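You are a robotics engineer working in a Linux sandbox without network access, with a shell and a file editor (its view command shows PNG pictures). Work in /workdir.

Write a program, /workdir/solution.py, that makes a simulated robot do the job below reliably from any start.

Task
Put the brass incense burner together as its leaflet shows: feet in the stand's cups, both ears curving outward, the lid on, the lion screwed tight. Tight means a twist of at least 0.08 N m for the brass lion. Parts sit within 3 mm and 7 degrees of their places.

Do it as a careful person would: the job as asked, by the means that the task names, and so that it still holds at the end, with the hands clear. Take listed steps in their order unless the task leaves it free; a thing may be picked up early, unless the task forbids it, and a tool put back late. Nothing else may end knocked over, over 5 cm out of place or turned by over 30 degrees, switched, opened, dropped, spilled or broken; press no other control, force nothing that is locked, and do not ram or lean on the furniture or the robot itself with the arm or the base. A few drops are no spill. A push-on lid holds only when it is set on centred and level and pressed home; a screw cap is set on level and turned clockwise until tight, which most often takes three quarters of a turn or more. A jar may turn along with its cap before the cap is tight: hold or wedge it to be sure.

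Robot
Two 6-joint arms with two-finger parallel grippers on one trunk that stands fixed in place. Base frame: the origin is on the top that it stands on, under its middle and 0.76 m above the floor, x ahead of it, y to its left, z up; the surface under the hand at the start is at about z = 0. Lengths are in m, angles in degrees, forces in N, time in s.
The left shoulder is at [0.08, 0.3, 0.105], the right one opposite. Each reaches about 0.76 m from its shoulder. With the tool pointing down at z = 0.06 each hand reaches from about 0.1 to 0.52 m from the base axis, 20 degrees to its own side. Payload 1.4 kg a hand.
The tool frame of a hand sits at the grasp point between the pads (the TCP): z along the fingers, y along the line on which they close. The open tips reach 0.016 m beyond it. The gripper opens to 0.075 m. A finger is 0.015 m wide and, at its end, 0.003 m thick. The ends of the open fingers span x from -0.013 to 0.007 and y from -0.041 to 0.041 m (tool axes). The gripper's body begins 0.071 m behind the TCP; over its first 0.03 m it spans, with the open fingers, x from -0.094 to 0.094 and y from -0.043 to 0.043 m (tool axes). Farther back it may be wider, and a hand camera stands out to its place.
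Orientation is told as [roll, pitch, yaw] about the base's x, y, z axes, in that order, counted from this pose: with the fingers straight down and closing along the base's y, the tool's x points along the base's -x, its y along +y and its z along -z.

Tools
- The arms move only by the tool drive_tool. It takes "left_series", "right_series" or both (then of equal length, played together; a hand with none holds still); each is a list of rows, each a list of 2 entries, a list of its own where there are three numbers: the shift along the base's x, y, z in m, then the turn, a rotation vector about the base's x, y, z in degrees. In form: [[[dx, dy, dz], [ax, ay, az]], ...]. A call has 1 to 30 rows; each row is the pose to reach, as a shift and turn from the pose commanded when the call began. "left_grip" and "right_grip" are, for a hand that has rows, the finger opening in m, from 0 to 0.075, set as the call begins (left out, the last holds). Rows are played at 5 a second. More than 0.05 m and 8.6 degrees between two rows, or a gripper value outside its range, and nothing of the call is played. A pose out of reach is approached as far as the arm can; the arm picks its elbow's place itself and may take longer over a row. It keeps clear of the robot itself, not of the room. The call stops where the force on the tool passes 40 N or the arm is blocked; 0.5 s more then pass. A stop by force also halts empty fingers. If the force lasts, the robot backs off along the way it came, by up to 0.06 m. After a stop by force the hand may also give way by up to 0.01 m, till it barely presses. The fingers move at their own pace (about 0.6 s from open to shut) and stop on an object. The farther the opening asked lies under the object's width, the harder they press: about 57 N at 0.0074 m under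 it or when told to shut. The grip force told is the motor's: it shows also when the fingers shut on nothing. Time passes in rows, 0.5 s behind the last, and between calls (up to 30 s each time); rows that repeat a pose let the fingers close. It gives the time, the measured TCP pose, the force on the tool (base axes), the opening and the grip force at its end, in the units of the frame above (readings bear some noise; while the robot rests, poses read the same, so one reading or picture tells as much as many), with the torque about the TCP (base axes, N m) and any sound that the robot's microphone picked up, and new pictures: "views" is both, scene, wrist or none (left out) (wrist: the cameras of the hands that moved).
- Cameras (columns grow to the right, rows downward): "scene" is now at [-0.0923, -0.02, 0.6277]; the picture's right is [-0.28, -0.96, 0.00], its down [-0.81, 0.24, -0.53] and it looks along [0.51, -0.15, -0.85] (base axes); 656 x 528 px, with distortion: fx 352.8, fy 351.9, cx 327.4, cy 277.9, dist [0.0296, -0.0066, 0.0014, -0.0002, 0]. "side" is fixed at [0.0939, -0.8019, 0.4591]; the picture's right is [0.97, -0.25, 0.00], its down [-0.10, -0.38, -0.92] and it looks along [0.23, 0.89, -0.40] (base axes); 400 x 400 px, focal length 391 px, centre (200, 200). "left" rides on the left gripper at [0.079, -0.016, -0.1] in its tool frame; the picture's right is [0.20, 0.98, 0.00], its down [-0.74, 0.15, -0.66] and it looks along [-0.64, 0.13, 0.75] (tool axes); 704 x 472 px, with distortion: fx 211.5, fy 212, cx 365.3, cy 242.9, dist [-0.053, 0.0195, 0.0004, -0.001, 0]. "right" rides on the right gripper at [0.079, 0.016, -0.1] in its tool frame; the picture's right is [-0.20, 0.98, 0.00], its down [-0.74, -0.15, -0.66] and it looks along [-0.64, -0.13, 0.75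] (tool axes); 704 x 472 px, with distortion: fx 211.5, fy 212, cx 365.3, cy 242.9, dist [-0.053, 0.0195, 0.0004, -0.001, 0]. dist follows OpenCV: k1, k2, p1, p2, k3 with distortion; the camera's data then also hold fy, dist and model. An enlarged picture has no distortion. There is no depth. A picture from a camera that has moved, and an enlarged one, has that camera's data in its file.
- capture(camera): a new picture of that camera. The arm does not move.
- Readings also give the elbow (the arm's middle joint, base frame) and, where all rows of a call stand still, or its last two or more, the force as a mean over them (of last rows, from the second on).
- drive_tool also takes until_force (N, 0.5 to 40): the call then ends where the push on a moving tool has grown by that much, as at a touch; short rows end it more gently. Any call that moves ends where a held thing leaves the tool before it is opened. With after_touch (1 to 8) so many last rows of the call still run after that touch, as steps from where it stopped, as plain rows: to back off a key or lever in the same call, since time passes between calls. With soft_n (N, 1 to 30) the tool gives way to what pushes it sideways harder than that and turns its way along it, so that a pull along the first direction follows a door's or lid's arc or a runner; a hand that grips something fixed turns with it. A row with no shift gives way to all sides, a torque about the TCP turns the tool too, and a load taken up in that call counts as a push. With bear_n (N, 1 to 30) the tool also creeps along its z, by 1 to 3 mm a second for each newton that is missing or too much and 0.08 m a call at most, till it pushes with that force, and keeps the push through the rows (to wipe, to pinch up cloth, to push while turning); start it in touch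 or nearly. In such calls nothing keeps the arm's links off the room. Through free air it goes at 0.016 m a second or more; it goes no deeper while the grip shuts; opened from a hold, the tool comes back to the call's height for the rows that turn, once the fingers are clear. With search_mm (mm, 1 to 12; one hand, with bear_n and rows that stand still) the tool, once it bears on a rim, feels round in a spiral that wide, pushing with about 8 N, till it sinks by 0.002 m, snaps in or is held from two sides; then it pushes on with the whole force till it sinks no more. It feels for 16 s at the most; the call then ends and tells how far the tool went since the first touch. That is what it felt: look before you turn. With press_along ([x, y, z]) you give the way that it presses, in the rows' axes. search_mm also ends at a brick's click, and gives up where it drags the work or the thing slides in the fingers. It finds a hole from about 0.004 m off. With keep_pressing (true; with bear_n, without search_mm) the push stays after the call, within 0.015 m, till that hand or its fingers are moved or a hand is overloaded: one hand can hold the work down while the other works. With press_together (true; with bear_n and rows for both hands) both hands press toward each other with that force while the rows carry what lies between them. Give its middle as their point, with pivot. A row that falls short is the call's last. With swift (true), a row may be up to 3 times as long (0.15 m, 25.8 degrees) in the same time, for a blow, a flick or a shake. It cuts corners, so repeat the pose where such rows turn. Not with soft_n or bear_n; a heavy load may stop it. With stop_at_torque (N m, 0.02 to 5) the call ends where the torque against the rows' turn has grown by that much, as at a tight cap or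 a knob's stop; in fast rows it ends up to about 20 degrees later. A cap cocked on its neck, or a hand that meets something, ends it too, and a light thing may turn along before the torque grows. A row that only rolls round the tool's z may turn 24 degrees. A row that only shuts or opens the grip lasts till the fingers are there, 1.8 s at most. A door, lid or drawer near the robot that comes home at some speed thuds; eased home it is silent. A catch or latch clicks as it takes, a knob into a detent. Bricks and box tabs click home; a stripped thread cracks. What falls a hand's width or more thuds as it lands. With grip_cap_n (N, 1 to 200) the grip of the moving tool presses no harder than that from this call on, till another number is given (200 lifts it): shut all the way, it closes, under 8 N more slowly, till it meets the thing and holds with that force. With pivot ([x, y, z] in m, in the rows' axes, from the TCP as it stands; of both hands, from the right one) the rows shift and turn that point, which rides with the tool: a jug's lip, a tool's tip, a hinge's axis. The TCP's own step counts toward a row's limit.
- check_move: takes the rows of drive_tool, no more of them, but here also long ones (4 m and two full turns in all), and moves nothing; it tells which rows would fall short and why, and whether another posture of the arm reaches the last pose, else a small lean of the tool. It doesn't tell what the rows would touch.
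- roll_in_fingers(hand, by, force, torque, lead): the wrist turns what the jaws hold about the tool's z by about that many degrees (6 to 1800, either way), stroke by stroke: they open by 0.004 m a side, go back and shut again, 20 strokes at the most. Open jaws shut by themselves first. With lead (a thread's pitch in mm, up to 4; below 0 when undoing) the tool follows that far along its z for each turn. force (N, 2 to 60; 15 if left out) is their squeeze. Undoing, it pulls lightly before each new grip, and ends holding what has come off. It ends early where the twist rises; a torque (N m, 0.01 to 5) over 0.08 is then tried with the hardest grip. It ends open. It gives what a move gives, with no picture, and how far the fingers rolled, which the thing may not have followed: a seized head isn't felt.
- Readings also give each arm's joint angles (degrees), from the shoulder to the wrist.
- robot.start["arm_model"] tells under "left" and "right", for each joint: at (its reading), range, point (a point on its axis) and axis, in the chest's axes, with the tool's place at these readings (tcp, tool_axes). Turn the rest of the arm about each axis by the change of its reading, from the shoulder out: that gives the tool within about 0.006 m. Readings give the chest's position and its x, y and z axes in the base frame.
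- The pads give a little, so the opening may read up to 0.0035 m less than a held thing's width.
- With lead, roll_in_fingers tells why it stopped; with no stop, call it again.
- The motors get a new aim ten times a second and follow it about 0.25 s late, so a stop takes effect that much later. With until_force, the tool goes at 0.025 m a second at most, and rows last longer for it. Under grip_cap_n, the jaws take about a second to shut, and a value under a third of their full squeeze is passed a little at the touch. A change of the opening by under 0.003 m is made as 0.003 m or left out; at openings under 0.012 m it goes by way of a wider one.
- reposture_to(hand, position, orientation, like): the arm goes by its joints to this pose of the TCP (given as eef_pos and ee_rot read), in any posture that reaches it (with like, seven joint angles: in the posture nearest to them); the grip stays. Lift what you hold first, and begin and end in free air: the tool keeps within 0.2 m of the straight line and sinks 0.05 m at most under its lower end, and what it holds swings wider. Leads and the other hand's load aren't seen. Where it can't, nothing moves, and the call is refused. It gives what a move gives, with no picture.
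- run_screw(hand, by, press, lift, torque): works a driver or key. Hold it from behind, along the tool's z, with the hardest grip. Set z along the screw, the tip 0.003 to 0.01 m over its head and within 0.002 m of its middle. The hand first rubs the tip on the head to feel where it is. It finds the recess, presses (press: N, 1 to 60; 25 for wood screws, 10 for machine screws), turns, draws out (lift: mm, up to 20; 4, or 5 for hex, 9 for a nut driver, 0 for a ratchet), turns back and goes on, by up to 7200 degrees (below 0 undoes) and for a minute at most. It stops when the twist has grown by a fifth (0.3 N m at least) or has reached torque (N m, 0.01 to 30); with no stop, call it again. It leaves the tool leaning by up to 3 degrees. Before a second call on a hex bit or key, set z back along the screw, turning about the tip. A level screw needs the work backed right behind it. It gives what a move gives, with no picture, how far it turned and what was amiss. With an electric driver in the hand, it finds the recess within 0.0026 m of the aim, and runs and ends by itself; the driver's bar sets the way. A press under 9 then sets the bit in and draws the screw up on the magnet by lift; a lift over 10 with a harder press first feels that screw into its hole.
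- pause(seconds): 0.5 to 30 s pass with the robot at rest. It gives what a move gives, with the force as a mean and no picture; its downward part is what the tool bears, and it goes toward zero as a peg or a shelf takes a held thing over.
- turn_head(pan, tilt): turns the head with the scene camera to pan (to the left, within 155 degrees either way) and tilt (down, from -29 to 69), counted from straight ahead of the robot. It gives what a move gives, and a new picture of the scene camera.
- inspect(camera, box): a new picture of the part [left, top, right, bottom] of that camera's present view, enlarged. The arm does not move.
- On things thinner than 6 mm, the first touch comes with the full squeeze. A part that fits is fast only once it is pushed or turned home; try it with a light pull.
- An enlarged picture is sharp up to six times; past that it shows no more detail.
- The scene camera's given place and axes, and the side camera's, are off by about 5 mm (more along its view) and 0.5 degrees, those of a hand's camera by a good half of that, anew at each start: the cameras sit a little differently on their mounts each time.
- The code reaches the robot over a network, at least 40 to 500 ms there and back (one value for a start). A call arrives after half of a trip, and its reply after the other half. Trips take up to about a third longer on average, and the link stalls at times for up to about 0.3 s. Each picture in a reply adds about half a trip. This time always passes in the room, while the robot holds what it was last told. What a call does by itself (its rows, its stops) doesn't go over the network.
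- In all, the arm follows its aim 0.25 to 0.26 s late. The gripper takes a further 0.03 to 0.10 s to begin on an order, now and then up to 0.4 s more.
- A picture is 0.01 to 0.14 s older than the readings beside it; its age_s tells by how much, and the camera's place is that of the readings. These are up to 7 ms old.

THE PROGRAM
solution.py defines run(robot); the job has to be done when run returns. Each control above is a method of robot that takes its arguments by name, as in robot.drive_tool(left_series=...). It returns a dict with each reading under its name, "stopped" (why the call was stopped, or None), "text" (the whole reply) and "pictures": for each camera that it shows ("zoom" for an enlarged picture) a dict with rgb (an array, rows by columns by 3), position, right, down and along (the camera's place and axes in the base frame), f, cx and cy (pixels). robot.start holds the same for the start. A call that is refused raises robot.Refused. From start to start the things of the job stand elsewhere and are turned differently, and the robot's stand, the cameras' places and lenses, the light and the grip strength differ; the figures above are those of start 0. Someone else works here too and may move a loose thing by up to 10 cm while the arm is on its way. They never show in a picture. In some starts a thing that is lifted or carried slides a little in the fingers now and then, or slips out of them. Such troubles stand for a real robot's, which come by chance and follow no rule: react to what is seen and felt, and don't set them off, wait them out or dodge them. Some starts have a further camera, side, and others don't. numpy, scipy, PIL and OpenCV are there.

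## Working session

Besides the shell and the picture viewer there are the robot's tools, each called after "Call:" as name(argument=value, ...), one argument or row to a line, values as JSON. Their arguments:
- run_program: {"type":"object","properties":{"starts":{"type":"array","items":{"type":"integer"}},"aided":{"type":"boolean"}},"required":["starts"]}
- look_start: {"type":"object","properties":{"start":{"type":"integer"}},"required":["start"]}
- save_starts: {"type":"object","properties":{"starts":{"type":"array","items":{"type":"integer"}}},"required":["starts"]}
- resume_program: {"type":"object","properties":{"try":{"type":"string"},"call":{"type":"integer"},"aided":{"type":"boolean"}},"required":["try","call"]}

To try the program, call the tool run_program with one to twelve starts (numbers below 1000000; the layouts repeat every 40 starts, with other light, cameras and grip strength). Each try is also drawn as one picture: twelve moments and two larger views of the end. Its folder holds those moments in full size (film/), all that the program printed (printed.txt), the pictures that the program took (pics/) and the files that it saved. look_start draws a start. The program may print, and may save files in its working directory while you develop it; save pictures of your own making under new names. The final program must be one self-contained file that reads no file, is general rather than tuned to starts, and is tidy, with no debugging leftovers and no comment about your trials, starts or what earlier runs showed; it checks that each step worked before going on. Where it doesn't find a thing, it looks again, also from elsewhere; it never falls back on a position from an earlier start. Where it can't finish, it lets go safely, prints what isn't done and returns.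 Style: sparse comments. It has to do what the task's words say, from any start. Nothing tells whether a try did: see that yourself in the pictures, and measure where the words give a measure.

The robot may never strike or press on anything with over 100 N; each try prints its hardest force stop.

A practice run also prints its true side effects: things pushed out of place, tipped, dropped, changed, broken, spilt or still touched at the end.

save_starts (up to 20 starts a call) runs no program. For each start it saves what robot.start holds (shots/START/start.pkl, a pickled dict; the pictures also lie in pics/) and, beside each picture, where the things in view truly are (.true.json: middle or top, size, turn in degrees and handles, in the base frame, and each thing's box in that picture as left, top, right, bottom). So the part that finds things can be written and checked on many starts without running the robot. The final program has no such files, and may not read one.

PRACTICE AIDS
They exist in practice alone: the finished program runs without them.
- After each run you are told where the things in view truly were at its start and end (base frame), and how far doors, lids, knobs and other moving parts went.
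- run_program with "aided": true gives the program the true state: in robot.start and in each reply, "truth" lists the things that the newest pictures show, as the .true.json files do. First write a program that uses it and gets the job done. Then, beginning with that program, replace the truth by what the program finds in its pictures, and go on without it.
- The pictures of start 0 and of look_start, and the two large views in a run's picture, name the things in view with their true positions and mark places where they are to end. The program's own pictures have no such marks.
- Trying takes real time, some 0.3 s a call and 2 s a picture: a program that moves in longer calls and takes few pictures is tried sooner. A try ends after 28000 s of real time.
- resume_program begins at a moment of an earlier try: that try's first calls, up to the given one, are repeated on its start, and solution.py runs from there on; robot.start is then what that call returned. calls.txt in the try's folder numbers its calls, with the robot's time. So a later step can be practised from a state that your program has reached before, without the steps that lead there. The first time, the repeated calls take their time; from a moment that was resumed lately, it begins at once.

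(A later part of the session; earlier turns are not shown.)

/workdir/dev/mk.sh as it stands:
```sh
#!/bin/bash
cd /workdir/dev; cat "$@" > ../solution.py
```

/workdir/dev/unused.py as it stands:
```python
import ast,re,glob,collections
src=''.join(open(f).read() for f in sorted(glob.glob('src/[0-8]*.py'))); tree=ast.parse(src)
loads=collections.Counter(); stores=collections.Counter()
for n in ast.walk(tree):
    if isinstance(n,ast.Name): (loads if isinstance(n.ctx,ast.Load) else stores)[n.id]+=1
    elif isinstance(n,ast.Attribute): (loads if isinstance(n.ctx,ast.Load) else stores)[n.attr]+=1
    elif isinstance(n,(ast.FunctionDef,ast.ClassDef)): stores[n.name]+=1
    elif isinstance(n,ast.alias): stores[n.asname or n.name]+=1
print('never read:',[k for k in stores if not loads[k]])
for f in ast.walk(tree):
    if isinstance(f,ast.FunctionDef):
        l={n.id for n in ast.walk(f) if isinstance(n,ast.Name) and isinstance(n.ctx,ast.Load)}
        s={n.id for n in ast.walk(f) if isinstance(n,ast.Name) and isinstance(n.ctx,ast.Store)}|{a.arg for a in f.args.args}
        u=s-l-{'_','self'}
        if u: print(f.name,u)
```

```bash
cd /workdir/dev; cat jl.py; export OMP_NUM_THREADS=1 OPENBLAS_NUM_THREADS=1; python3 jl.py 052_start148 835 870 | cut -c1-200; python3 jl.py 052_start148 1190 1245 | cut -c1-200; cat src/10_kin.py
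```

```text
import sys,pickle,numpy as np
np.set_printoptions(precision=1,suppress=True,linewidth=220)
f=open('/workdir/runs/%s/joints.pkl'%sys.argv[1],'rb'); a,b=float(sys.argv[2]),float(sys.argv[3]); D=np.pi/180
while True:
    try: d=pickle.load(f)
    except EOFError: break
    if a<=d['t']<=b: print('%6.1f'%d['t'],d['side'][0],'q',d['q']/D,'aim-q',(d['aims'][-1]-d['q'])/D,'drive',(d['aims'][max(-2,-len(d['aims']))]-d['q'])/D,'p',d['T'][:3,3]*1000,'F',d['F'][:3])
 835.3 r q [ 35.3  -8.  129.1 -13.7  48.6  16.8] aim-q [ 0.1  0.  -0.1 -1.4 -0.6 -0. ] drive [ 0.4  0.6  0.8 -2.1 -1.3 -0.4] p [312.   24.7 194.1] F [-0.1 -0.3 -0.6]
 840.5 r q [ 41.5  -0.4 145.7 -61.9  28.5  -8.4] aim-q [ 0.1 -0.5 -0.3 -0.4 -0.3 -0.3] drive [ 0.4  0.1  0.7 -1.3  0.  -0.8] p [242.6  52.4 176.6] F [ 0.4  0.5 -1.8]
 844.0 r q [ 40.8   8.1 148.9 -82.8  26.6  -0.5] aim-q [-0.1  0.1 -0.4 -0.9  0.1 -0.1] drive [-0.4  0.5  0.6 -1.7 -0.6  0.4] p [238.4  50.  162.9] F [-0.9  0.3  0.7]
 845.6 r q [ 40.8   8.1 148.9 -82.9  26.7  -0.9] aim-q [ 0.  -0.1 -0.4 -0.6  0.3  0.1] drive [ 0.  -0.1 -0.4 -0.6  1.  -0.4] p [238.8  50.1 163.1] F [-1.2 -0.7  1. ]
 847.2 r q [ 40.9   8.  148.9 -82.9  26.8  -1. ] aim-q [-0.1 -0.  -0.3 -0.6  0.3  0. ] drive [-0.1 -0.  -0.3  0.3  1.1  0. ] p [238.7  50.5 163.6] F [ 0.6  0.9 -1.9]
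 848.8 r q [ 40.9   8.  148.9 -82.1  26.9  -1. ] aim-q [-0.  -0.1 -0.3 -1.1  0.4 -0. ] drive [-0.  -0.1 -0.3 -0.2  1.2 -0. ] p [238.4  50.7 161.5] F [-0.9 -0.4 -0.5]
 850.6 r q [ 40.9   8.  148.8 -82.5  26.8  -1. ] aim-q [-0.1 -0.1 -0.3 -0.9  0.3 -0. ] drive [-0.4 -0.1 -0.3 -1.7  0.3 -0. ] p [238.7  50.6 162.6] F [ 0.5 -0.5 -1.8]
 853.1 r q [ 40.5   8.1 148.9 -83.6  26.8  -0.3] aim-q [ 0.1 -0.2 -0.3 -0.4  0.3 -0.3] drive [-0.3 -0.2 -0.3 -1.3  0.3  0.2] p [240.4  49.4 164.7] F [-0.4 -1.   1. ]
 854.8 r q [ 40.7   8.1 148.8 -83.4  26.8  -0.2] aim-q [-0.1 -0.  -0.3 -0.7  0.2 -0.1] drive [-0.1 -0.  -0.3  0.1  0.2  0.3] p [239.6  49.9 165. ] F [ 0.5  0.2 -1.7]
 856.4 r q [ 40.7   8.1 148.7 -83.2  26.7  -0.4] aim-q [ 0.  -0.1 -0.2 -0.6  0.4 -0.3] drive [ 0.  -0.1 -0.2  0.1  0.4 -0.7] p [239.6  50.1 164.6] F [ 1.2 -0.7 -0.5]
 858.0 r q [ 40.7   8.  148.9 -82.9  26.9  -0.4] aim-q [-0.   0.  -0.4 -0.7  0.3 -0.1] drive [-0.   0.  -0.4  0.   1.2 -0.1] p [239.4  50.  164. ] F [-0.9 -1.2 -0.2]
 861.1 r q [ 40.7   9.6 149.3 -85.5  26.9   0. ] aim-q [-0.1 -0.3 -0.5 -0.1  0.4 -0.3] drive [-0.3  0.3  0.4 -0.9  1.   0.2] p [238.7  50.  158.4] F [ 0.2 -0.7 -0.2]
 862.9 r q [ 40.6  10.1 149.3 -85.7  26.8  -0.1] aim-q [ 0.1  0.3 -0.3 -1.2  0.4 -0.2] drive [-0.2  0.8  0.7 -1.9  1.2 -0.6] p [239.8  49.8 156.2] F [-2.  -0.3  0.1]
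 865.0 r q [ 40.9  10.8 149.7 -86.4  27.4  -0.4] aim-q [-0.2  0.6 -0.4 -1.8 -0.1  0.1] drive [ 0.2  1.2  0.5 -2.6  0.7  0.1] p [239.2  50.5 152.1] F [-0.8 -0.2  1.9]
 867.2 l q [-49.7 -30.2 100.5  74.7  90.    0.2] aim-q [-0.3  0.2 -0.3 -0.  -0.2 -0.1] drive [-0.3  0.2 -0.3 -0.  -0.2 -0.1] p [189.2 452.4 250. ] F [-0.9 -0.6 -1.4]
 868.2 l q [-49.7 -30.1 100.5  74.7  90.    0.2] aim-q [-0.2  0.2 -0.2 -0.1 -0.2 -0. ] drive [-0.2  0.2 -0.2 -0.1 -0.2 -0. ] p [189.2 452.5 250.1] F [ 0.7 -0.7 -1.1]
 869.6 r q [ 40.8  10.8 149.8 -86.5  27.4  -0.4] aim-q [ 0.1 -0.1 -0.3 -0.6  0.3 -0.2] drive [ 0.1 -0.1 -0.3 -0.6  0.3 -0.2] p [239.7  50.2 152.3] F [-0.6 -0.1  0.1]
1191.5 r q [ 48.8  -9.3 140.4 -54.8  68.3   8. ] aim-q [-0.4 -0.4 -0.2 -2.1 -0.5  0.1] drive [-0.2  0.5  0.5 -2.8  0.1  0.5] p [293.6  69.3 260.6] F [ 0.6 -0.6 -1.1]
1194.0 r q [ 48.7  -4.  146.3 -66.3  68.1   8.2] aim-q [-0.1 -0.4 -0.1 -2.2 -0.1 -0.1] drive [ 0.1  0.5  0.7 -3.2  0.4  0.3] p [292.2  66.9 223.8] F [-1.1  0.5 -1. ]
1197.5 r q [ 48.9   4.1 150.6 -80.9  68.2   8.5] aim-q [-0.2 -0.8 -0.5 -0.8  0.1 -0.1] drive [ 0.1  0.1  0.5 -2.   0.9  0.5] p [289.8  66.5 193.8] F [ 0.3  0.8 -2.9]
1199.1 r q [ 49.    4.2 150.6 -81.1  68.4   8.5] aim-q [-0.3 -0.6 -0.4 -1.4  0.1  0. ] drive [-0.3 -0.6 -0.4 -2.4  0.9  0.6] p [289.8  66.6 193.9] F [ 0.6 -0.2 -1.8]
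1200.7 r q [ 49.    4.1 150.6 -81.4  68.5   8.5] aim-q [-0.3 -0.5 -0.4 -1.2  0.2  0. ] drive [-0.3 -0.5 -0.4 -2.3  1.   0. ] p [289.6  66.6 195.5] F [ 0.7 -0.3 -0.6]
1202.3 r q [ 48.9   4.2 150.6 -81.2  68.8   8.6] aim-q [-0.1 -0.6 -0.3 -1.3  0.1 -0. ] drive [-0.1 -0.6 -0.3 -0.2  1.   0.6] p [291.1  66.1 194.7] F [ 0.7  0.  -2.1]
1203.9 r q [ 48.8   4.2 150.6 -81.3  68.7   8.6] aim-q [-0.1 -0.5 -0.4 -1.2 -0.  -0.1] drive [-0.1 -0.5 -0.4 -1.2 -0.9 -0.1] p [291.5  65.8 194.7] F [-0.5 -0.5 -1.7]
1206.6 r q [ 48.9   4.2 150.6 -81.5  68.2   8.5] aim-q [-0.3 -0.5 -0.4 -1.4  0.   0. ] drive [-0.3 -0.5 -0.4 -2.5 -0.8  0. ] p [289.7  66.3 195.3] F [-0.5 -0.7 -1.6]
1208.2 r q [ 48.9   4.1 150.6 -81.5  68.8   8.5] aim-q [-0.3 -0.4 -0.3 -1.4 -0.3 -0. ] drive [-0.3 -0.4 -0.3 -2.5  0.6 -0. ] p [291.   66.  197.1] F [ 1.3  0.3 -2.4]
1209.8 r q [ 48.8   4.1 150.6 -81.6  68.    8.6] aim-q [-0.1 -0.6 -0.4 -1.   0.4 -0.1] drive [-0.1 -0.6 -0.4  0.1 -0.4 -0.1] p [289.3  66.3 196.6] F [ 0.7  0.  -2.5]
1211.4 r q [ 48.8   4.  150.6 -81.6  68.2   8.5] aim-q [-0.2 -0.5 -0.4 -1.1  0.2 -0. ] drive [-0.2 -0.5 -0.4  0.1  0.9 -0. ] p [289.8  66.  196.7] F [ 0.8  0.3 -2.2]
1214.1 r q [ 48.7   4.  150.6 -81.1  68.1   8.8] aim-q [-0.1 -0.5 -0.3 -1.4  0.6 -0.2] drive [-0.1 -0.5 -0.3 -0.2  1.3  0.4] p [290.3  65.9 195.3] F [ 0.3  0.6 -2.8]
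1215.8 r q [ 48.7   4.1 150.6 -81.6  68.1   8.5] aim-q [-0.1 -0.6 -0.4 -1.   0.3 -0.1] drive [-0.1 -0.6 -0.4 -2.2  0.3 -0.7] p [290.8  65.4 196. ] F [ 0.5  1.2 -2.4]
1217.3 r q [ 48.9   4.1 150.6 -81.5  69.    8.5] aim-q [ 0.  -0.5 -0.3 -1.2  0.4 -0.1] drive [ 0.3 -0.5 -0.3 -1.2  1.2 -0.1] p [292.   65.5 196.1] F [ 0.4  0.6 -2.2]
1219.0 r q [ 48.8   4.1 150.7 -81.6  68.8   8.6] aim-q [-0.1 -0.5 -0.4 -1.2  0.1  0.1] drive [-0.1 -0.5 -0.4 -1.2 -0.7  0.6] p [291.4  65.5 196.1] F [-0.4  0.1 -1.9]
1221.6 r q [ 48.7   4.  150.6 -81.4  68.4   8.6] aim-q [ 0.1 -0.4 -0.3 -1.3  0.3 -0. ] drive [ 0.1 -0.4 -0.3 -1.3 -0.6 -0. ] p [291.5  65.2 196.1] F [-0.8 -0.1 -1.2]
1223.2 r q [ 49.5   2.4 150.6 -78.9  70.5   7.7] aim-q [ 0.1 -0.2 -0.4 -1.3  0.1 -0.1] drive [ 0.5 -1.  -0.4 -0.2  1.  -0.7] p [291.6  65.  198.2] F [ 0.8  0.2 -0.4]
1224.8 r q [ 49.4   2.4 150.6 -78.9  70.1   7.7] aim-q [ 0.1 -0.4 -0.4 -0.9 -0.  -0. ] drive [ 0.1 -0.4 -0.4  0.2 -0.9 -0. ] p [291.1  65.  197.9] F [0.2 0.8 0. ]
1226.4 r q [ 49.4   2.4 150.6 -78.2  69.6   7.6] aim-q [-0.1 -0.4 -0.4 -1.4  0.2 -0. ] drive [-0.1 -0.4 -0.4 -0.3 -0.8 -0. ] p [289.6  65.8 195.4] F [-0.2  0.3 -1.1]
1229.1 r q [ 49.5   2.4 150.6 -78.2  69.6   7.6] aim-q [-0.2 -0.4 -0.3 -1.5  0.1 -0. ] drive [-0.2 -0.4 -0.3 -2.6  0.1 -0. ] p [288.9  66.4 195.4] F [-0.4  0.6 -0.5]
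1230.7 r q [ 49.6   2.4 150.6 -78.7  70.3   7.6] aim-q [-0.1 -0.4 -0.3 -1.  -0.2 -0. ] drive [-0.1 -0.4 -0.3 -2.2  0.7 -0. ] p [290.4  65.8 198.2] F [ 0.9  0.3 -1.1]
1232.4 r q [ 49.6   2.4 150.6 -78.8  70.    7.7] aim-q [-0.  -0.5 -0.4 -0.7  0.1 -0.1] drive [-0.  -0.5 -0.4  0.3 -0.7 -0.1] p [289.6  66.  197.5] F [-0.3 -0.6 -0.1]
1234.0 r q [ 49.4   2.5 150.6 -78.7  69.8   7.7] aim-q [ 0.1 -0.4 -0.4 -0.9  0.2 -0.1] drive [ 0.1 -0.4 -0.4  0.3  0.2 -0.1] p [290.1  65.7 197. ] F [ 0.2 -0.1 -0.6]
1236.0 r q [ 49.5   4.  151.  -80.4  70.1   7.8] aim-q [ 0.1 -0.1 -0.3 -1.7  0.1  0. ] drive [ 0.5  0.6  0.6 -2.9  0.9  0.7] p [290.7  66.  190.6] F [-0.3  0.8 -0.1]
1237.8 r q [ 49.4   4.8 151.3 -82.2  70.1   8. ] aim-q [ 0.1  0.  -0.2 -1.2  0.1 -0.1] drive [ 0.5  0.8  0.7 -2.5  0.9  0.5] p [290.9  65.8 189.9] F [ 0.6  0.1 -0.7]
1239.7 r q [ 49.6   5.2 151.3 -83.   70.2   7.8] aim-q [ 0.  -0.3 -0.2 -0.6 -0.   0. ] drive [ 0.4  0.5  0.6 -1.8  0.7 -0.6] p [290.6  66.2 189.9] F [-1.4 -0.5  0.8]
1241.7 r q [ 49.5   5.7 151.3 -83.8  69.9   7.9] aim-q [ 0.  -0.2 -0.  -0.5  0.3 -0.1] drive [ 0.4  0.6  0.8 -1.7 -0.6  0.6] p [290.2  66.8 190.1] F [ 0.5  0.2 -1.2]
1244.3 l q [-49.6 -30.1 100.4  74.6  90.1   0.1] aim-q [-0.2  0.1 -0.3 -0.  -0.3 -0. ] drive [-0.2  0.1 -0.3 -0.  -0.3 -0. ] p [189.5 452.8 250.5] F [-0.6 -0.2 -0.1]


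# ---------------------------------------------------------------- kinematics

TOOL_DOWN = np.diag([-1.0, 1.0, -1.0])
JOINTS = [0, 1, 3, 4, 5, 6]


class Chain:
    """One arm: yaw, three parallel pitch joints, wrist swing and roll."""

    def __init__(self, model, chest):
        self.at = np.array(model["at"])[JOINTS] * DEG
        self.limits = np.array(model["range"])[JOINTS] * DEG
        self.points = np.array(model["point"])[JOINTS] + chest
        self.axes = unit(np.array(model["axis"])[JOINTS])
        axes = Rotation.from_matrix(np.array(model["tool_axes"]).T).as_matrix()
        self.tool = pose(np.array(model["tcp"]) + chest, axes)
        self.level = np.array([0, 0, 90, 0, 90, 0]) * DEG
        tool, p, a = self.frames(self.level)
        self.sign = np.sign([a[0, 2], a[1, 1], a[2, 1], a[3, 1], -a[4, 2], a[5, 0]])
        wrist = np.array([p[4, 0], p[0, 1], p[5, 2]])
        self.base, self.shoulder = p[0], p[1] - [p[0, 0], p[0, 1], 0]
        self.upper = complex(*(p[2] - p[1])[[2, 0]])
        self.fore = complex(*(p[3] - p[2])[[2, 0]])
        self.neck = wrist[0] - p[3, 0]
        self.wrist = apply(inv(tool), wrist)

    def frames(self, q):
        T, points, axes = np.eye(4), [], []
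        for point, axis, turn in zip(self.points, self.axes, q - self.at):
            points.append(apply(T, point))
            axes.append(T[:3, :3] @ axis)
            R = rot(axis * turn)
            T = T @ pose(point - R @ point, R)
        return T @ self.tool, np.array(points), np.array(axes)

    def fk(self, q):
        return self.frames(q)[0]

    def jacobian(self, q):
        tool, points, axes = self.frames(q)
        return np.vstack([np.cross(axes, tool[:3, 3] - points).T, axes.T])

    def ik(self, T):
        """Joint angles for one pose or a stack of poses; NaN where out of reach."""
        w = T[..., :3, :3] @ self.wrist + T[..., :3, 3]
        dx, dy = w[..., 0] - self.base[0], w[..., 1] - self.base[1]
        yaw = np.arctan2(dy, dx)
        c, s = np.cos(yaw)[..., None], np.sin(yaw)[..., None]
        ahead = c * T[..., 0, :3] + s * T[..., 1, :3]
        left = c * T[..., 1, :3] - s * T[..., 0, :3]
        swing = -np.arcsin(np.clip(left[..., 2], -1, 1))
        pitch = np.arctan2(-T[..., 2, 2], ahead[..., 2])
        roll = np.arctan2(left[..., 0], left[..., 1])
        goal = (w[..., 2] + self.neck * np.sin(pitch) - self.shoulder[2]
                + 1j * (np.hypot(dx, dy) - self.neck * np.cos(pitch) - self.shoulder[0]))
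        a, b = abs(self.upper), abs(self.fore)
        with np.errstate(invalid="ignore"):
            bend = np.arccos((np.abs(goal) ** 2 - a * a - b * b) / (2 * a * b))
        elbow = bend - np.angle(self.fore / self.upper)
        lift = np.angle(goal / (self.upper + self.fore * np.exp(1j * np.nan_to_num(elbow))))
        return self.level + self.sign * np.stack([yaw, lift, elbow, pitch - lift - elbow, swing, roll], -1)

    def skeleton(self, q):
        """Shoulder, elbow, the forearm's two ends, the wrist and the motor that juts from it."""
        yaw, lift, elbow, pitch = np.moveaxis((q - self.level) * self.sign, -1, 0)[:4]
        links = [np.full_like(yaw, complex(*self.shoulder[[2, 0]]), complex), self.upper * np.exp(1j * lift),
                 *(link * np.exp(1j * (lift + elbow)) for link in (self.fore.real, 1j * self.fore.imag)),
                 *(link * np.exp(1j * (lift + elbow + pitch)) for link in (1j * self.neck, 0.07))]
        p, yaw = np.cumsum(np.stack(links, -1), -1), yaw[..., None]
        return np.stack([self.base[0] + p.imag * np.cos(yaw), self.base[1] + p.imag * np.sin(yaw), p.real], -1)

    def room(self, q):
        """Least distance of the joints from their ends."""
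        return np.nan_to_num(np.minimum(q - self.limits[:, 0], self.limits[:, 1] - q).min(-1), nan=-9.0)
```

```bash
cd /workdir/dev; ./mk.sh src/[0-8]*.py; python3 unused.py; awk 'length>120' ../solution.py | wc -l; python3 -c "import ast;ast.parse(open('/workdir/solution.py').read())"; grep -n -i -E "open\(|pickle|truth|debug|trial|start [0-9]|earlier" ../solution.py; grep -c '#' ../solution.py; head -30 ../solution.py; cp ../solution.py final_b.py
```

```text
never read: ['_']
0
2305:    def swing_open(self, sweep, end):
2320:        self.swing_open(sweep, sweep.low)
2350:            before = self.swing_open(sweep, sweep.low + room)
26
"""Assembles the brass incense burner: bowl on the stand, ears in their sockets, lid on, lion screwed tight.

Meshes of the parts are fitted to the pictures, which also correct the arms' readings. Each move is planned
from what is seen, steered by sight and checked afterwards.
"""
import collections
import contextlib
import functools
import itertools
import operator
import types

import cv2
import numpy as np
from scipy.linalg import block_diag
from scipy.spatial import ConvexHull, cKDTree
from scipy.spatial.distance import cdist
from scipy.spatial.transform import Rotation

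MM = 0.001
DEG = np.pi / 180
EX, EY, EZ = np.eye(3)
AROUND = np.vstack([np.eye(3), -np.eye(3)])
first = operator.itemgetter(0)


# ---------------------------------------------------------------- poses

def unit(v):
    v = np.asarray(v, float)
```

Call:
run_program(
  starts=[200,201,202,203,204,205,206,207,208,209,210,211],
)

```text
start 200: the program ran to its end; ended at 1101 s after 594 calls; force stops 0; side effects: none; picture: runs/053_start200/film.png
truly, at the start (base frame, m): burner stand middle [0.237, -0.033, 0.017], turned -98.0 degrees; burner bowl middle [0.298, -0.244, 0.052], turned -94.0 degrees; burner lid middle [0.405, 0.001, 0.025], turned -173.0 degrees; burner ear middle [0.428, -0.234, 0.053], turned 8.0 degrees; burner ear middle [0.337, -0.095, 0.012], turned 66.0 degrees; brass lion middle [0.462, -0.104, 0.01], turned 56.0 degrees; wooden ear block middle [0.418, -0.27, 0.014], turned -82.0 degrees; burner leaflet middle [0.599, -0.14, 0.133], turned -90.0 degrees; dining chair middle [0.301, -0.443, -0.342], turned -177.0 degrees
truly, at the end (base frame, m): burner stand middle [0.237, -0.033, 0.017], turned -98.0 degrees; burner bowl middle [0.237, -0.033, 0.078], turned 20.0 degrees; burner lid middle [0.237, -0.034, 0.148], turned 46.0 degrees; burner ear middle [0.305, -0.008, 0.128], turned 20.0 degrees; burner ear middle [0.169, -0.058, 0.128], turned -160.0 degrees; brass lion middle [0.236, -0.035, 0.189], turned 149.0 degrees; wooden ear block middle [0.418, -0.271, 0.014], turned -82.0 degrees; fish sauce bottle cap middle [-0.05, 0.12, 0.264], turned 110.0 degrees; fish sauce bottle middle [-0.05, 0.12, 0.134], turned 110.0 degrees
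Trying again: the bowl has been moved
Trying again: the block has been moved
Trying again: the block has been moved
Trying again: the block has been moved
The burner is assembled.

start 201: the program ran to its end; ended at 1095 s after 583 calls; force stops 0; side effects: none; picture: runs/053_start201/film.png
truly, at the start (base frame, m): burner stand middle [0.336, 0.043, 0.017], turned -47.0 degrees; burner bowl middle [0.44, -0.146, 0.052], turned -68.0 degrees; burner lid middle [0.218, 0.097, 0.025], turned -53.0 degrees; burner ear middle [0.159, -0.017, 0.012], turned -179.0 degrees; burner ear middle [0.54, -0.027, 0.053], turned 51.0 degrees; brass lion middle [0.217, -0.025, 0.01], turned 12.0 degrees; burner leaflet middle [0.526, 0.186, 0.133], turned -46.0 degrees; wooden ear block middle [0.504, -0.016, 0.014], turned -39.0 degrees; sweets box leaflet middle [0.637, 0.397, 0.133], turned 135.0 degrees; dining chair middle [0.526, -0.242, -0.342], turned -132.0 degrees
truly, at the end (base frame, m): burner stand middle [0.336, 0.043, 0.017], turned -47.0 degrees; burner bowl middle [0.337, 0.043, 0.078], turned 72.0 degrees; burner lid middle [0.337, 0.044, 0.148], turned 169.0 degrees; burner ear middle [0.314, -0.026, 0.128], turned -108.0 degrees; burner ear middle [0.358, 0.112, 0.128], turned 72.0 degrees; brass lion middle [0.335, 0.044, 0.189], turned 93.0 degrees; burner leaflet middle [0.526, 0.186, 0.133], turned -46.0 degrees
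Trying again: a pose is out of reach
The burner is assembled.

start 202: the program ran to its end; ended at 912 s after 494 calls; force stops 0; side effects: none; picture: runs/053_start202/film.png
truly, at the start (base frame, m): burner stand middle [0.31, -0.11, 0.017], turned -90.0 degrees; burner bowl middle [0.147, -0.183, 0.052], turned -92.0 degrees; burner lid middle [0.39, 0.0, 0.025], turned -90.0 degrees; burner ear middle [0.326, 0.076, 0.012], turned 11.0 degrees; burner ear middle [0.293, -0.335, 0.053], turned -9.0 degrees; brass lion middle [0.217, 0.018, 0.01], turned -130.0 degrees; wooden ear block middle [0.284, -0.298, 0.014], turned -99.0 degrees; burner leaflet middle [0.549, -0.14, 0.133], turned -90.0 degrees
truly, at the end (base frame, m): burner stand middle [0.31, -0.11, 0.017], turned -90.0 degrees; burner bowl middle [0.31, -0.11, 0.078], turned 29.0 degrees; burner lid middle [0.31, -0.109, 0.148], turned 154.0 degrees; burner ear middle [0.247, -0.145, 0.128], turned -151.0 degrees; burner ear middle [0.374, -0.075, 0.128], turned 29.0 degrees; brass lion middle [0.309, -0.108, 0.189], turned 35.0 degrees; wooden ear block middle [0.284, -0.298, 0.014], turned -99.0 degrees; fish sauce bottle cap middle [-0.1, 0.12, 0.264], turned 110.0 degrees
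The burner is assembled.

start 203: the program ran to its end; ended at 1093 s after 571 calls; force stops 0; side effects: none; picture: runs/053_start203/film.png
truly, at the start (base frame, m): burner stand middle [0.345, -0.006, 0.017], turned -36.0 degrees; burner bowl middle [0.414, -0.193, 0.052], turned -58.0 degrees; burner lid middle [0.234, 0.071, 0.025], turned 38.0 degrees; burner ear middle [0.487, -0.08, 0.053], turned 52.0 degrees; burner ear middle [0.542, -0.123, 0.053], turned 52.0 degrees; brass lion middle [0.155, -0.051, 0.01], turned 165.0 degrees; wooden ear block middle [0.506, -0.113, 0.014], turned -38.0 degrees; sweets box leaflet middle [0.637, 0.326, 0.133], turned 135.0 degrees; burner leaflet middle [0.531, 0.112, 0.133], turned -47.0 degrees; dining chair middle [0.526, -0.313, -0.342], turned -132.0 degrees
truly, at the end (base frame, m): burner stand middle [0.345, -0.006, 0.017], turned -36.0 degrees; burner bowl middle [0.346, -0.006, 0.078], turned 83.0 degrees; burner lid middle [0.345, -0.005, 0.148], turned -100.0 degrees; burner ear middle [0.337, -0.077, 0.128], turned -97.0 degrees; burner ear middle [0.354, 0.066, 0.128], turned 83.0 degrees; brass lion middle [0.343, -0.004, 0.189], turned 44.0 degrees; fish sauce bottle cap middle [-0.12, -0.163, 0.264], turned 155.0 degrees; fish sauce bottle middle [-0.12, -0.163, 0.134], turned 155.0 degrees
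The burner is assembled.

start 204: the program ran to its end; ended at 1229 s after 583 calls; force stops 0; side effects: none; picture: runs/053_start204/film.png
truly, at the start (base frame, m): burner stand middle [0.332, -0.035, 0.017], turned -45.0 degrees; burner bowl middle [0.392, -0.238, 0.052], turned -19.0 degrees; burner lid middle [0.246, 0.066, 0.025], turned 166.0 degrees; burner ear middle [0.206, -0.061, 0.012], turned -33.0 degrees; burner ear middle [0.565, -0.147, 0.053], turned 38.0 degrees; brass lion middle [0.383, 0.055, 0.01], turned 94.0 degrees; wooden ear block middle [0.532, -0.129, 0.014], turned -52.0 degrees; burner leaflet middle [0.522, 0.112, 0.133], turned -45.0 degrees; sweets box leaflet middle [0.637, 0.326, 0.133], turned 135.0 degrees; dining chair middle [0.526, -0.313, -0.342], turned -132.0 degrees
truly, at the end (base frame, m): burner stand middle [0.332, -0.035, 0.017], turned -45.0 degrees; burner bowl middle [0.332, -0.035, 0.078], turned 74.0 degrees; burner lid middle [0.331, -0.035, 0.148], turned 25.0 degrees; burner ear middle [0.313, -0.105, 0.128], turned -106.0 degrees; burner ear middle [0.351, 0.035, 0.128], turned 74.0 degrees; brass lion middle [0.33, -0.034, 0.189], turned 46.0 degrees; fish sauce bottle cap middle [-0.12, -0.163, 0.264], turned 155.0 degrees; fish sauce bottle middle [-0.12, -0.163, 0.134], turned 155.0 degrees
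The burner is assembled.

start 205: the program ran to its end; ended at 1066 s after 544 calls; force stops 0; side effects: none; picture: runs/053_start205/film.png
truly, at the start (base frame, m): burner stand middle [0.318, 0.063, 0.017], turned -39.0 degrees; burner bowl middle [0.389, -0.155, 0.052], turned -40.0 degrees; burner lid middle [0.201, 0.117, 0.025], turned 44.0 degrees; burner ear middle [0.197, -0.071, 0.012], turned -40.0 degrees; burner ear middle [0.501, -0.064, 0.053], turned 56.0 degrees; brass lion middle [0.274, -0.042, 0.01], turned 74.0 degrees; burner leaflet middle [0.528, 0.189, 0.133], turned -46.0 degrees; wooden ear block middle [0.463, -0.057, 0.014], turned -34.0 degrees; sweets box leaflet middle [0.637, 0.397, 0.133], turned 135.0 degrees; dining chair middle [0.526, -0.242, -0.342], turned -132.0 degrees
truly, at the end (base frame, m): burner stand middle [0.318, 0.063, 0.017], turned -39.0 degrees; burner bowl middle [0.318, 0.063, 0.078], turned -160.0 degrees; burner lid middle [0.317, 0.063, 0.148], turned -9.0 degrees; burner ear middle [0.249, 0.039, 0.128], turned -160.0 degrees; burner ear middle [0.386, 0.088, 0.128], turned 20.0 degrees; brass lion middle [0.316, 0.062, 0.189], turned 147.0 degrees; burner leaflet middle [0.528, 0.189, 0.133], turned -46.0 degrees
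The burner is assembled.

start 206: the program ran to its end; ended at 1152 s after 635 calls; force stops 0; side effects: none; picture: runs/053_start206/film.png
truly, at the start (base frame, m): burner stand middle [0.323, 0.04, 0.017], turned -47.0 degrees; burner bowl middle [0.344, -0.179, 0.052], turned -56.0 degrees; burner lid middle [0.288, 0.196, 0.025], turned 55.0 degrees; burner ear middle [0.203, 0.052, 0.012], turned 125.0 degrees; burner ear middle [0.462, -0.107, 0.053], turned 37.0 degrees; brass lion middle [0.232, -0.069, 0.01], turned -27.0 degrees; burner leaflet middle [0.524, 0.185, 0.133], turned -45.0 degrees; wooden ear block middle [0.429, -0.088, 0.014], turned -53.0 degrees; sweets box leaflet middle [0.637, 0.397, 0.133], turned 135.0 degrees; dining chair middle [0.526, -0.242, -0.342], turned -132.0 degrees
truly, at the end (base frame, m): burner stand middle [0.323, 0.04, 0.017], turned -47.0 degrees; burner bowl middle [0.324, 0.041, 0.078], turned 72.0 degrees; burner lid middle [0.324, 0.041, 0.148], turned -53.0 degrees; burner ear middle [0.302, -0.028, 0.128], turned -108.0 degrees; burner ear middle [0.346, 0.11, 0.128], turned 72.0 degrees; brass lion middle [0.322, 0.041, 0.189], turned 92.0 degrees
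The burner is assembled.

start 207: the program ran to its end; ended at 1047 s after 534 calls; force stops 0; side effects: none; picture: runs/053_start207/film.png
truly, at the start (base frame, m): burner stand middle [0.347, -0.005, 0.017], turned -41.0 degrees; burner bowl middle [0.353, -0.262, 0.052], turned -42.0 degrees; burner lid middle [0.257, 0.103, 0.025], turned -105.0 degrees; burner ear middle [0.471, -0.135, 0.053], turned 70.0 degrees; burner ear middle [0.179, -0.004, 0.012], turned -54.0 degrees; brass lion middle [0.219, -0.089, 0.01], turned -31.0 degrees; wooden ear block middle [0.499, -0.161, 0.014], turned -20.0 degrees; burner leaflet middle [0.522, 0.112, 0.133], turned -45.0 degrees; sweets box leaflet middle [0.637, 0.326, 0.133], turned 135.0 degrees; dining chair middle [0.526, -0.313, -0.342], turned -132.0 degrees
truly, at the end (base frame, m): burner stand middle [0.347, -0.005, 0.017], turned -41.0 degrees; burner bowl middle [0.347, -0.006, 0.078], turned 79.0 degrees; burner lid middle [0.346, -0.006, 0.148], turned 109.0 degrees; burner ear middle [0.362, 0.065, 0.128], turned 79.0 degrees; burner ear middle [0.333, -0.077, 0.128], turned -101.0 degrees; brass lion middle [0.345, -0.006, 0.189], turned 91.0 degrees; fish sauce bottle cap middle [-0.12, -0.163, 0.264], turned 155.0 degrees; fish sauce bottle middle [-0.12, -0.163, 0.134], turned 155.0 degrees
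The burner is assembled.

start 208: the program ran to its end; ended at 1048 s after 545 calls; force stops 0; side effects: none; picture: runs/053_start208/film.png
truly, at the start (base frame, m): burner stand middle [0.164, -0.101, 0.017], turned 164.0 degrees; burner bowl middle [0.391, -0.276, 0.052], turned -32.0 degrees; burner lid middle [0.252, 0.028, 0.025], turned -103.0 degrees; burner ear middle [0.463, -0.16, 0.053], turned 43.0 degrees; burner ear middle [0.342, -0.045, 0.012], turned 115.0 degrees; brass lion middle [0.245, -0.188, 0.023], turned -44.0 degrees; wooden ear block middle [0.476, -0.196, 0.014], turned -47.0 degrees; lotus seed dish middle [0.576, 0.527, 0.023], turned 145.0 degrees; burner leaflet middle [0.487, 0.077, 0.133], turned -45.0 degrees; sweets box leaflet middle [0.602, 0.291, 0.133], turned 135.0 degrees; dining chair middle [0.267, 0.568, -0.342], turned 45.0 degrees; dining chair middle [0.491, -0.348, -0.342], turned -132.0 degrees; sweets box lid middle [0.601, 0.707, 0.041], turned 135.0 degrees
truly, at the end (base frame, m): burner stand middle [0.164, -0.101, 0.017], turned 164.0 degrees; burner bowl middle [0.164, -0.101, 0.078], turned 44.0 degrees; burner lid middle [0.163, -0.101, 0.148], turned 110.0 degrees; burner ear middle [0.216, -0.051, 0.128], turned 44.0 degrees; burner ear middle [0.112, -0.152, 0.128], turned -136.0 degrees; brass lion middle [0.165, -0.102, 0.189], turned -115.0 degrees; fish sauce bottle cap middle [-0.156, -0.198, 0.264], turned 155.0 degrees
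The burner is assembled.

start 209: the program ran to its end; ended at 1166 s after 634 calls; force stops 0; side effects: none; picture: runs/053_start209/film.png
truly, at the start (base frame, m): burner stand middle [0.137, -0.039, 0.017], turned 79.0 degrees; burner bowl middle [0.246, -0.286, 0.052], turned -53.0 degrees; burner lid middle [0.393, -0.052, 0.025], turned 71.0 degrees; burner ear middle [0.298, -0.067, 0.012], turned 14.0 degrees; burner ear middle [0.412, -0.277, 0.053], turned 5.0 degrees; brass lion middle [0.39, 0.054, 0.01], turned 35.0 degrees; wooden ear block middle [0.394, -0.243, 0.014], turned -85.0 degrees; burner leaflet middle [0.549, -0.14, 0.133], turned -90.0 degrees
truly, at the end (base frame, m): burner stand middle [0.137, -0.039, 0.017], turned 79.0 degrees; burner bowl middle [0.137, -0.039, 0.078], turned 78.0 degrees; burner lid middle [0.136, -0.04, 0.148], turned -119.0 degrees; burner ear middle [0.122, -0.11, 0.128], turned -102.0 degrees; burner ear middle [0.151, 0.032, 0.128], turned 78.0 degrees; brass lion middle [0.138, -0.039, 0.189], turned -59.0 degrees; wooden ear block middle [0.397, -0.242, 0.014], turned -85.0 degrees; fish sauce bottle cap middle [-0.1, 0.12, 0.264], turned 110.0 degrees
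Trying again: stopped in row 13 (right hand): the held thing left the tool; the commanded pose is now the measured one
Trying again: stopped in row 5 (right hand): the held thing left the tool; the commanded pose is now the measured one
The burner is assembled.

start 210: the program ran to its end; ended at 1081 s after 559 calls; force stops 0; side effects: none; picture: runs/053_start210/film.png
truly, at the start (base frame, m): burner stand middle [0.332, 0.035, 0.017], turned -45.0 degrees; burner bowl middle [0.262, -0.164, 0.052], turned -41.0 degrees; burner lid middle [0.238, 0.125, 0.025], turned 141.0 degrees; burner ear middle [0.437, -0.037, 0.053], turned 65.0 degrees; burner ear middle [0.501, -0.067, 0.053], turned 65.0 degrees; brass lion middle [0.17, -0.036, 0.01], turned -107.0 degrees; burner leaflet middle [0.522, 0.183, 0.133], turned -45.0 degrees; wooden ear block middle [0.462, -0.066, 0.014], turned -25.0 degrees; sweets box leaflet middle [0.637, 0.397, 0.133], turned 135.0 degrees; dining chair middle [0.526, -0.242, -0.342], turned -132.0 degrees
truly, at the end (base frame, m): burner stand middle [0.332, 0.035, 0.017], turned -45.0 degrees; burner bowl middle [0.333, 0.035, 0.078], turned 74.0 degrees; burner lid middle [0.332, 0.036, 0.148], turned -23.0 degrees; burner ear middle [0.312, -0.034, 0.128], turned -106.0 degrees; burner ear middle [0.352, 0.105, 0.128], turned 74.0 degrees; brass lion middle [0.33, 0.037, 0.189], turned 48.0 degrees
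The burner is assembled.

start 211: the program ran to its end; ended at 1146 s after 535 calls; force stops 0; side effects: none; picture: runs/053_start211/film.png
truly, at the start (base frame, m): burner stand middle [0.36, -0.11, 0.017], turned -90.0 degrees; burner bowl middle [0.181, -0.16, 0.052], turned -61.0 degrees; burner lid middle [0.35, 0.044, 0.025], turned 141.0 degrees; burner ear middle [0.412, -0.288, 0.053], turned -30.0 degrees; burner ear middle [0.443, -0.137, 0.012], turned 100.0 degrees; brass lion middle [0.21, -0.03, 0.01], turned 69.0 degrees; wooden ear block middle [0.381, -0.31, 0.014], turned -120.0 degrees; burner leaflet middle [0.599, -0.14, 0.133], turned -90.0 degrees; dining chair middle [0.301, -0.443, -0.342], turned -177.0 degrees; dining chair middle [0.19, 0.378, -0.342], turned 2.0 degrees
truly, at the end (base frame, m): burner stand middle [0.36, -0.11, 0.017], turned -90.0 degrees; burner bowl middle [0.361, -0.111, 0.078], turned 30.0 degrees; burner lid middle [0.36, -0.111, 0.148], turned 48.0 degrees; burner ear middle [0.424, -0.075, 0.128], turned 30.0 degrees; burner ear middle [0.298, -0.146, 0.128], turned -150.0 degrees; brass lion middle [0.358, -0.112, 0.189], turned 127.0 degrees; wooden ear block middle [0.38, -0.311, 0.014], turned -120.0 degrees; fish sauce bottle cap middle [-0.05, 0.12, 0.264], turned 110.0 degrees; fish sauce bottle middle [-0.05, 0.12, 0.134], turned 110.0 degrees
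The burner is assembled.
```

```bash
cd /workdir; cmp solution.py dev/final_b.py && echo same; ls runs/053_start200 | head -20; for s in 200 209; do echo == $s; cat runs/053_start$s/printed.txt; done; cat dev/src/80_screw.py
```

```text
same
calls.txt
film
film.png
pics
printed.txt
solution.py
== 200
Trying again: the bowl has been moved
Trying again: the block has been moved
Trying again: the block has been moved
Trying again: the block has been moved
The burner is assembled.
== 209
Trying again: stopped in row 13 (right hand): the held thing left the tool; the commanded pose is now the measured one
Trying again: stopped in row 5 (right hand): the held thing left the tool; the commanded pose is now the measured one
The burner is assembled.


# ---------------------------------------------------------------- screwing the lion on

Sweep = collections.namedtuple("Sweep", "arm tilt low high entry")
SWING_GAP = 0.06
# How far off the lion's length the fingers may shut. Past the first angle they nudge its snout, so only clockwise.
WINDOWS = np.radians([24, 38, 55, 70])
VENT_ANGLE = 30 * DEG
# Squeeze and downward push. Under the firm push the lid turns along only at about twice the twist asked for.
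LIGHT, FIRM = (20, 4), (35, 13)


def vent_phase(views, lid, blockers):
    """How the lid is turned, told by its ring of dark vents and so only within their spacing."""
    turn, total = np.arange(0, 360, 2) * DEG, 0
    ring = np.c_[np.cos(turn), np.sin(turn), np.ones_like(turn)]
    points, normals = apply(lid.T, ring * [0.0232, 0.0232, 0.0233]), ring * [0.66, 0.66, 0.75] @ lid.T[:3, :3].T
    for view in views:
        facing = (unit(view.T[:3, 3] - points) * normals).sum(1) > 0.25
        seen = facing & ~view.hidden(points + 1.5 * MM * normals, blockers)
        bright = np.log(cv2.remap(view.smooth(2).max(2), view.project(points)[None].astype(np.float32), None,
                                  cv2.INTER_LINEAR)[0] + 8)
        dark = np.clip(np.minimum(np.roll(bright, 4), np.roll(bright, -4)) - bright, 0, 0.5)
        total += (dark * seen * np.exp(2j * np.pi * (turn + yaw_of(lid.T)) / VENT_ANGLE)).sum()
    return np.angle(total) / (2 * np.pi) * VENT_ANGLE


class Screwing(Hands):
    """The wrists cannot point straight down at the lion, so a leaning hand swings round it stroke by stroke."""

    def __init__(self, robot):
        super().__init__(robot)
        self.tight, self.heading, self.visited = False, 0, []

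    def round_lion(self, heading, tilt):
        """The hand's pose with the lion's base between the fingertips."""
        height = self.lion.seat[2, 3] + 0.007
        return heading_pose(apply(self.lid.T, height * EZ), heading, tilt) @ pose(-np.array([1, 0, 10]) * MM)

    def sweeps(self):
        """The ranges of heading through which a hand can swing round the lion."""
        bodies, found = self.obstacles(self.lion, self.lid), []
        for arm, tilt in itertools.product(self.arms, np.radians([23, 30, 37, 44, 51, 58])):
            headings = arm.bearing(self.lion.middle) + np.radians(np.arange(-96, 97, 3))
            free = []
            for back in (0, APPROACH):
                path = np.array([arm.joints_for(backed(self.round_lion(h, tilt), back)) for h in headings])
                fine = np.isfinite(arm.strain(path))
                if fine.any():
                    fine[fine] = self.clearance(arm, path[fine], SWING_GAP, bodies) > 0.004
                free.append(fine)
            for run in np.split(np.arange(len(headings)), np.flatnonzero(np.diff(free[0])) + 1):
                entries = headings[run[free[0][run] & free[1][run]]]
                if len(entries):
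                    found.append(Sweep(arm, tilt, headings[run[0]], headings[run[-1]], entries[len(entries) // 2]))
        return found

    def stroke_room(self, sweep, window):
        """How long a stroke can be that begins where the fingers pass the lion's snout and tail."""
        off = wrap(sweep.high + np.pi / 2 - yaw_of(self.lion.T), np.pi)
        return sweep.high - sweep.low - (0 if -window <= off <= WINDOWS[0] else (off - WINDOWS[0]) % np.pi)

    def next_sweep(self, sweeps, present):
        for window in WINDOWS:
            rooms = {sweep: room for sweep in sweeps if (room := self.stroke_room(sweep, window)) > 14 * DEG}
            if rooms:
                best = max(rooms, key=lambda s: min(rooms[s], 40 * DEG) + 0.3 * (s.high - s.low))
                return present if present in rooms else best, window
        raise Trouble("no hand can turn the lion")

    def watch_lion(self, arm):
        """Measures the lion on the lid. Returns how it is turned against the vents."""
        lion = self.lion
        views = self.look(arm, [self.lid, lion, self.bowl, *self.ears], [self.lid, lion])
        self.visited.append(self.heading)
        blockers, results = [*self.placed(), *self.screens()], []
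        for turns in ((0, 15, -15), range(30, 345, 15)):
            for turn in turns:
                lion.expect(self.lid.T @ lion.seat @ turned(turn), doubt(0.4, 0.7, 0.5, 30))
                support = fit(views, [lion], [lion], blockers, (3, 2, 1.2, 0.8))
                results.append((support.get((views[0], lion), 0), lion.T))
            lion.support, lion.T = max(results, key=first)
            if lion.support > 0.5:
                break
        if lion.support < 0.3 or not lion.sit():
            raise Trouble("the lion has left its thread")
        return yaw_of(lion.T) - vent_phase(views, self.lid, blockers)

    def swing(self, sweep, end, **options):
        headings = between(self.heading, end, int(abs(end - self.heading) / (4 * DEG)) + 1)
        path = [sweep.arm.joints_for(self.round_lion(heading, sweep.tilt)) for heading in headings]
        if (sweep.arm.chain.room(np.array(path)) < -DEG).any():
            raise Trouble("a pose is out of reach")
        sweep.arm.follow(path, **options)
        self.heading = end

    def swing_open(self, sweep, end):
        """Swings the open fingers to a heading, and stops to look where they have not been before."""
        for heading in between(self.heading, end, int(abs(end - self.heading) / (40 * DEG)) + 1)[:-1]:
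            if min(abs(heading - other) for other in self.visited) > 25 * DEG:
                self.swing(sweep, heading)
                self.watch_lion(sweep.arm)
        self.swing(sweep, end)
        return self.watch_lion(sweep.arm)

    def enter(self, sweep):
        arm, self.heading, self.visited = sweep.arm, sweep.entry, []
        self.travel(arm, arm.joints_for(backed(self.round_lion(sweep.entry, sweep.tilt), APPROACH)), SWING_GAP)
        for way in (0.025, 0):
            self.watch_lion(arm)
            self.slide(arm, backed(self.round_lion(sweep.entry, sweep.tilt), way))
        self.swing_open(sweep, sweep.low)

    def leave(self, sweep):
        self.swing(sweep, sweep.entry)
        self.back_off(sweep.arm)
        self.park(sweep.arm)

    def stroke(self, sweep, angle, squeeze, push):
        """Grips the lion, turns it clockwise while pushing down, and lets go."""
        arm, start = sweep.arm, self.heading
        arm.settle(arm.joints_for(self.round_lion(start, sweep.tilt)), PAD, 0.8 * MM, 4)
        arm.set_grip(0, grip_cap_n=squeeze)
        if not 0.018 < arm.gap < 0.042:
            raise Trouble("the fingers missed the lion")
        arm.play([arm.q + arm.lead(arm.q, force) for force in between(0, push, 3)])
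        self.swing(sweep, start - angle, push=push)
        arm.set_grip(SWING_GAP)
        self.lion.T = nudge(self.lion.T, np.r_[0, 0, 0, -angle * EZ])
        self.lion.seat = self.lion.seat @ turned(-angle / DEG)

    def screw(self):
        """Turns the lion down till, pressed firmly, it twice takes the lid along instead of turning on it."""
        sweeps, sweep, firm, held_fast = self.sweeps(), None, False, 0
        for _ in range(70):
            best, window = self.next_sweep(sweeps, sweep)
            if best is not sweep:
                if sweep:
                    self.leave(sweep)
                self.enter(best)
            sweep, room = best, max(self.stroke_room(best, window), 0)
            before = self.swing_open(sweep, sweep.low + room)
            gap = self.lion.seat[2, 3] - KNOB_TOP * MM
            firm = firm or gap < 0.8 * MM
            angle = min(room, 47 * DEG) if firm else room
            self.stroke(sweep, angle, *(FIRM if firm else LIGHT))
            dragged = abs(wrap(self.watch_lion(sweep.arm) - before, VENT_ANGLE)) < 4.5 * DEG
            if abs(wrap(angle - 2 * DEG, VENT_ANGLE)) > 9 * DEG and angle > 10 * DEG and window == WINDOWS[0]:
                held_fast = held_fast + 1 if dragged and firm else 0
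                firm = firm or dragged
            if held_fast == 2:
                self.tight = gap < 1.5 * MM
                break
        self.leave(sweep)
        if not self.tight:
            raise Trouble("the lion does not run down its thread")
```

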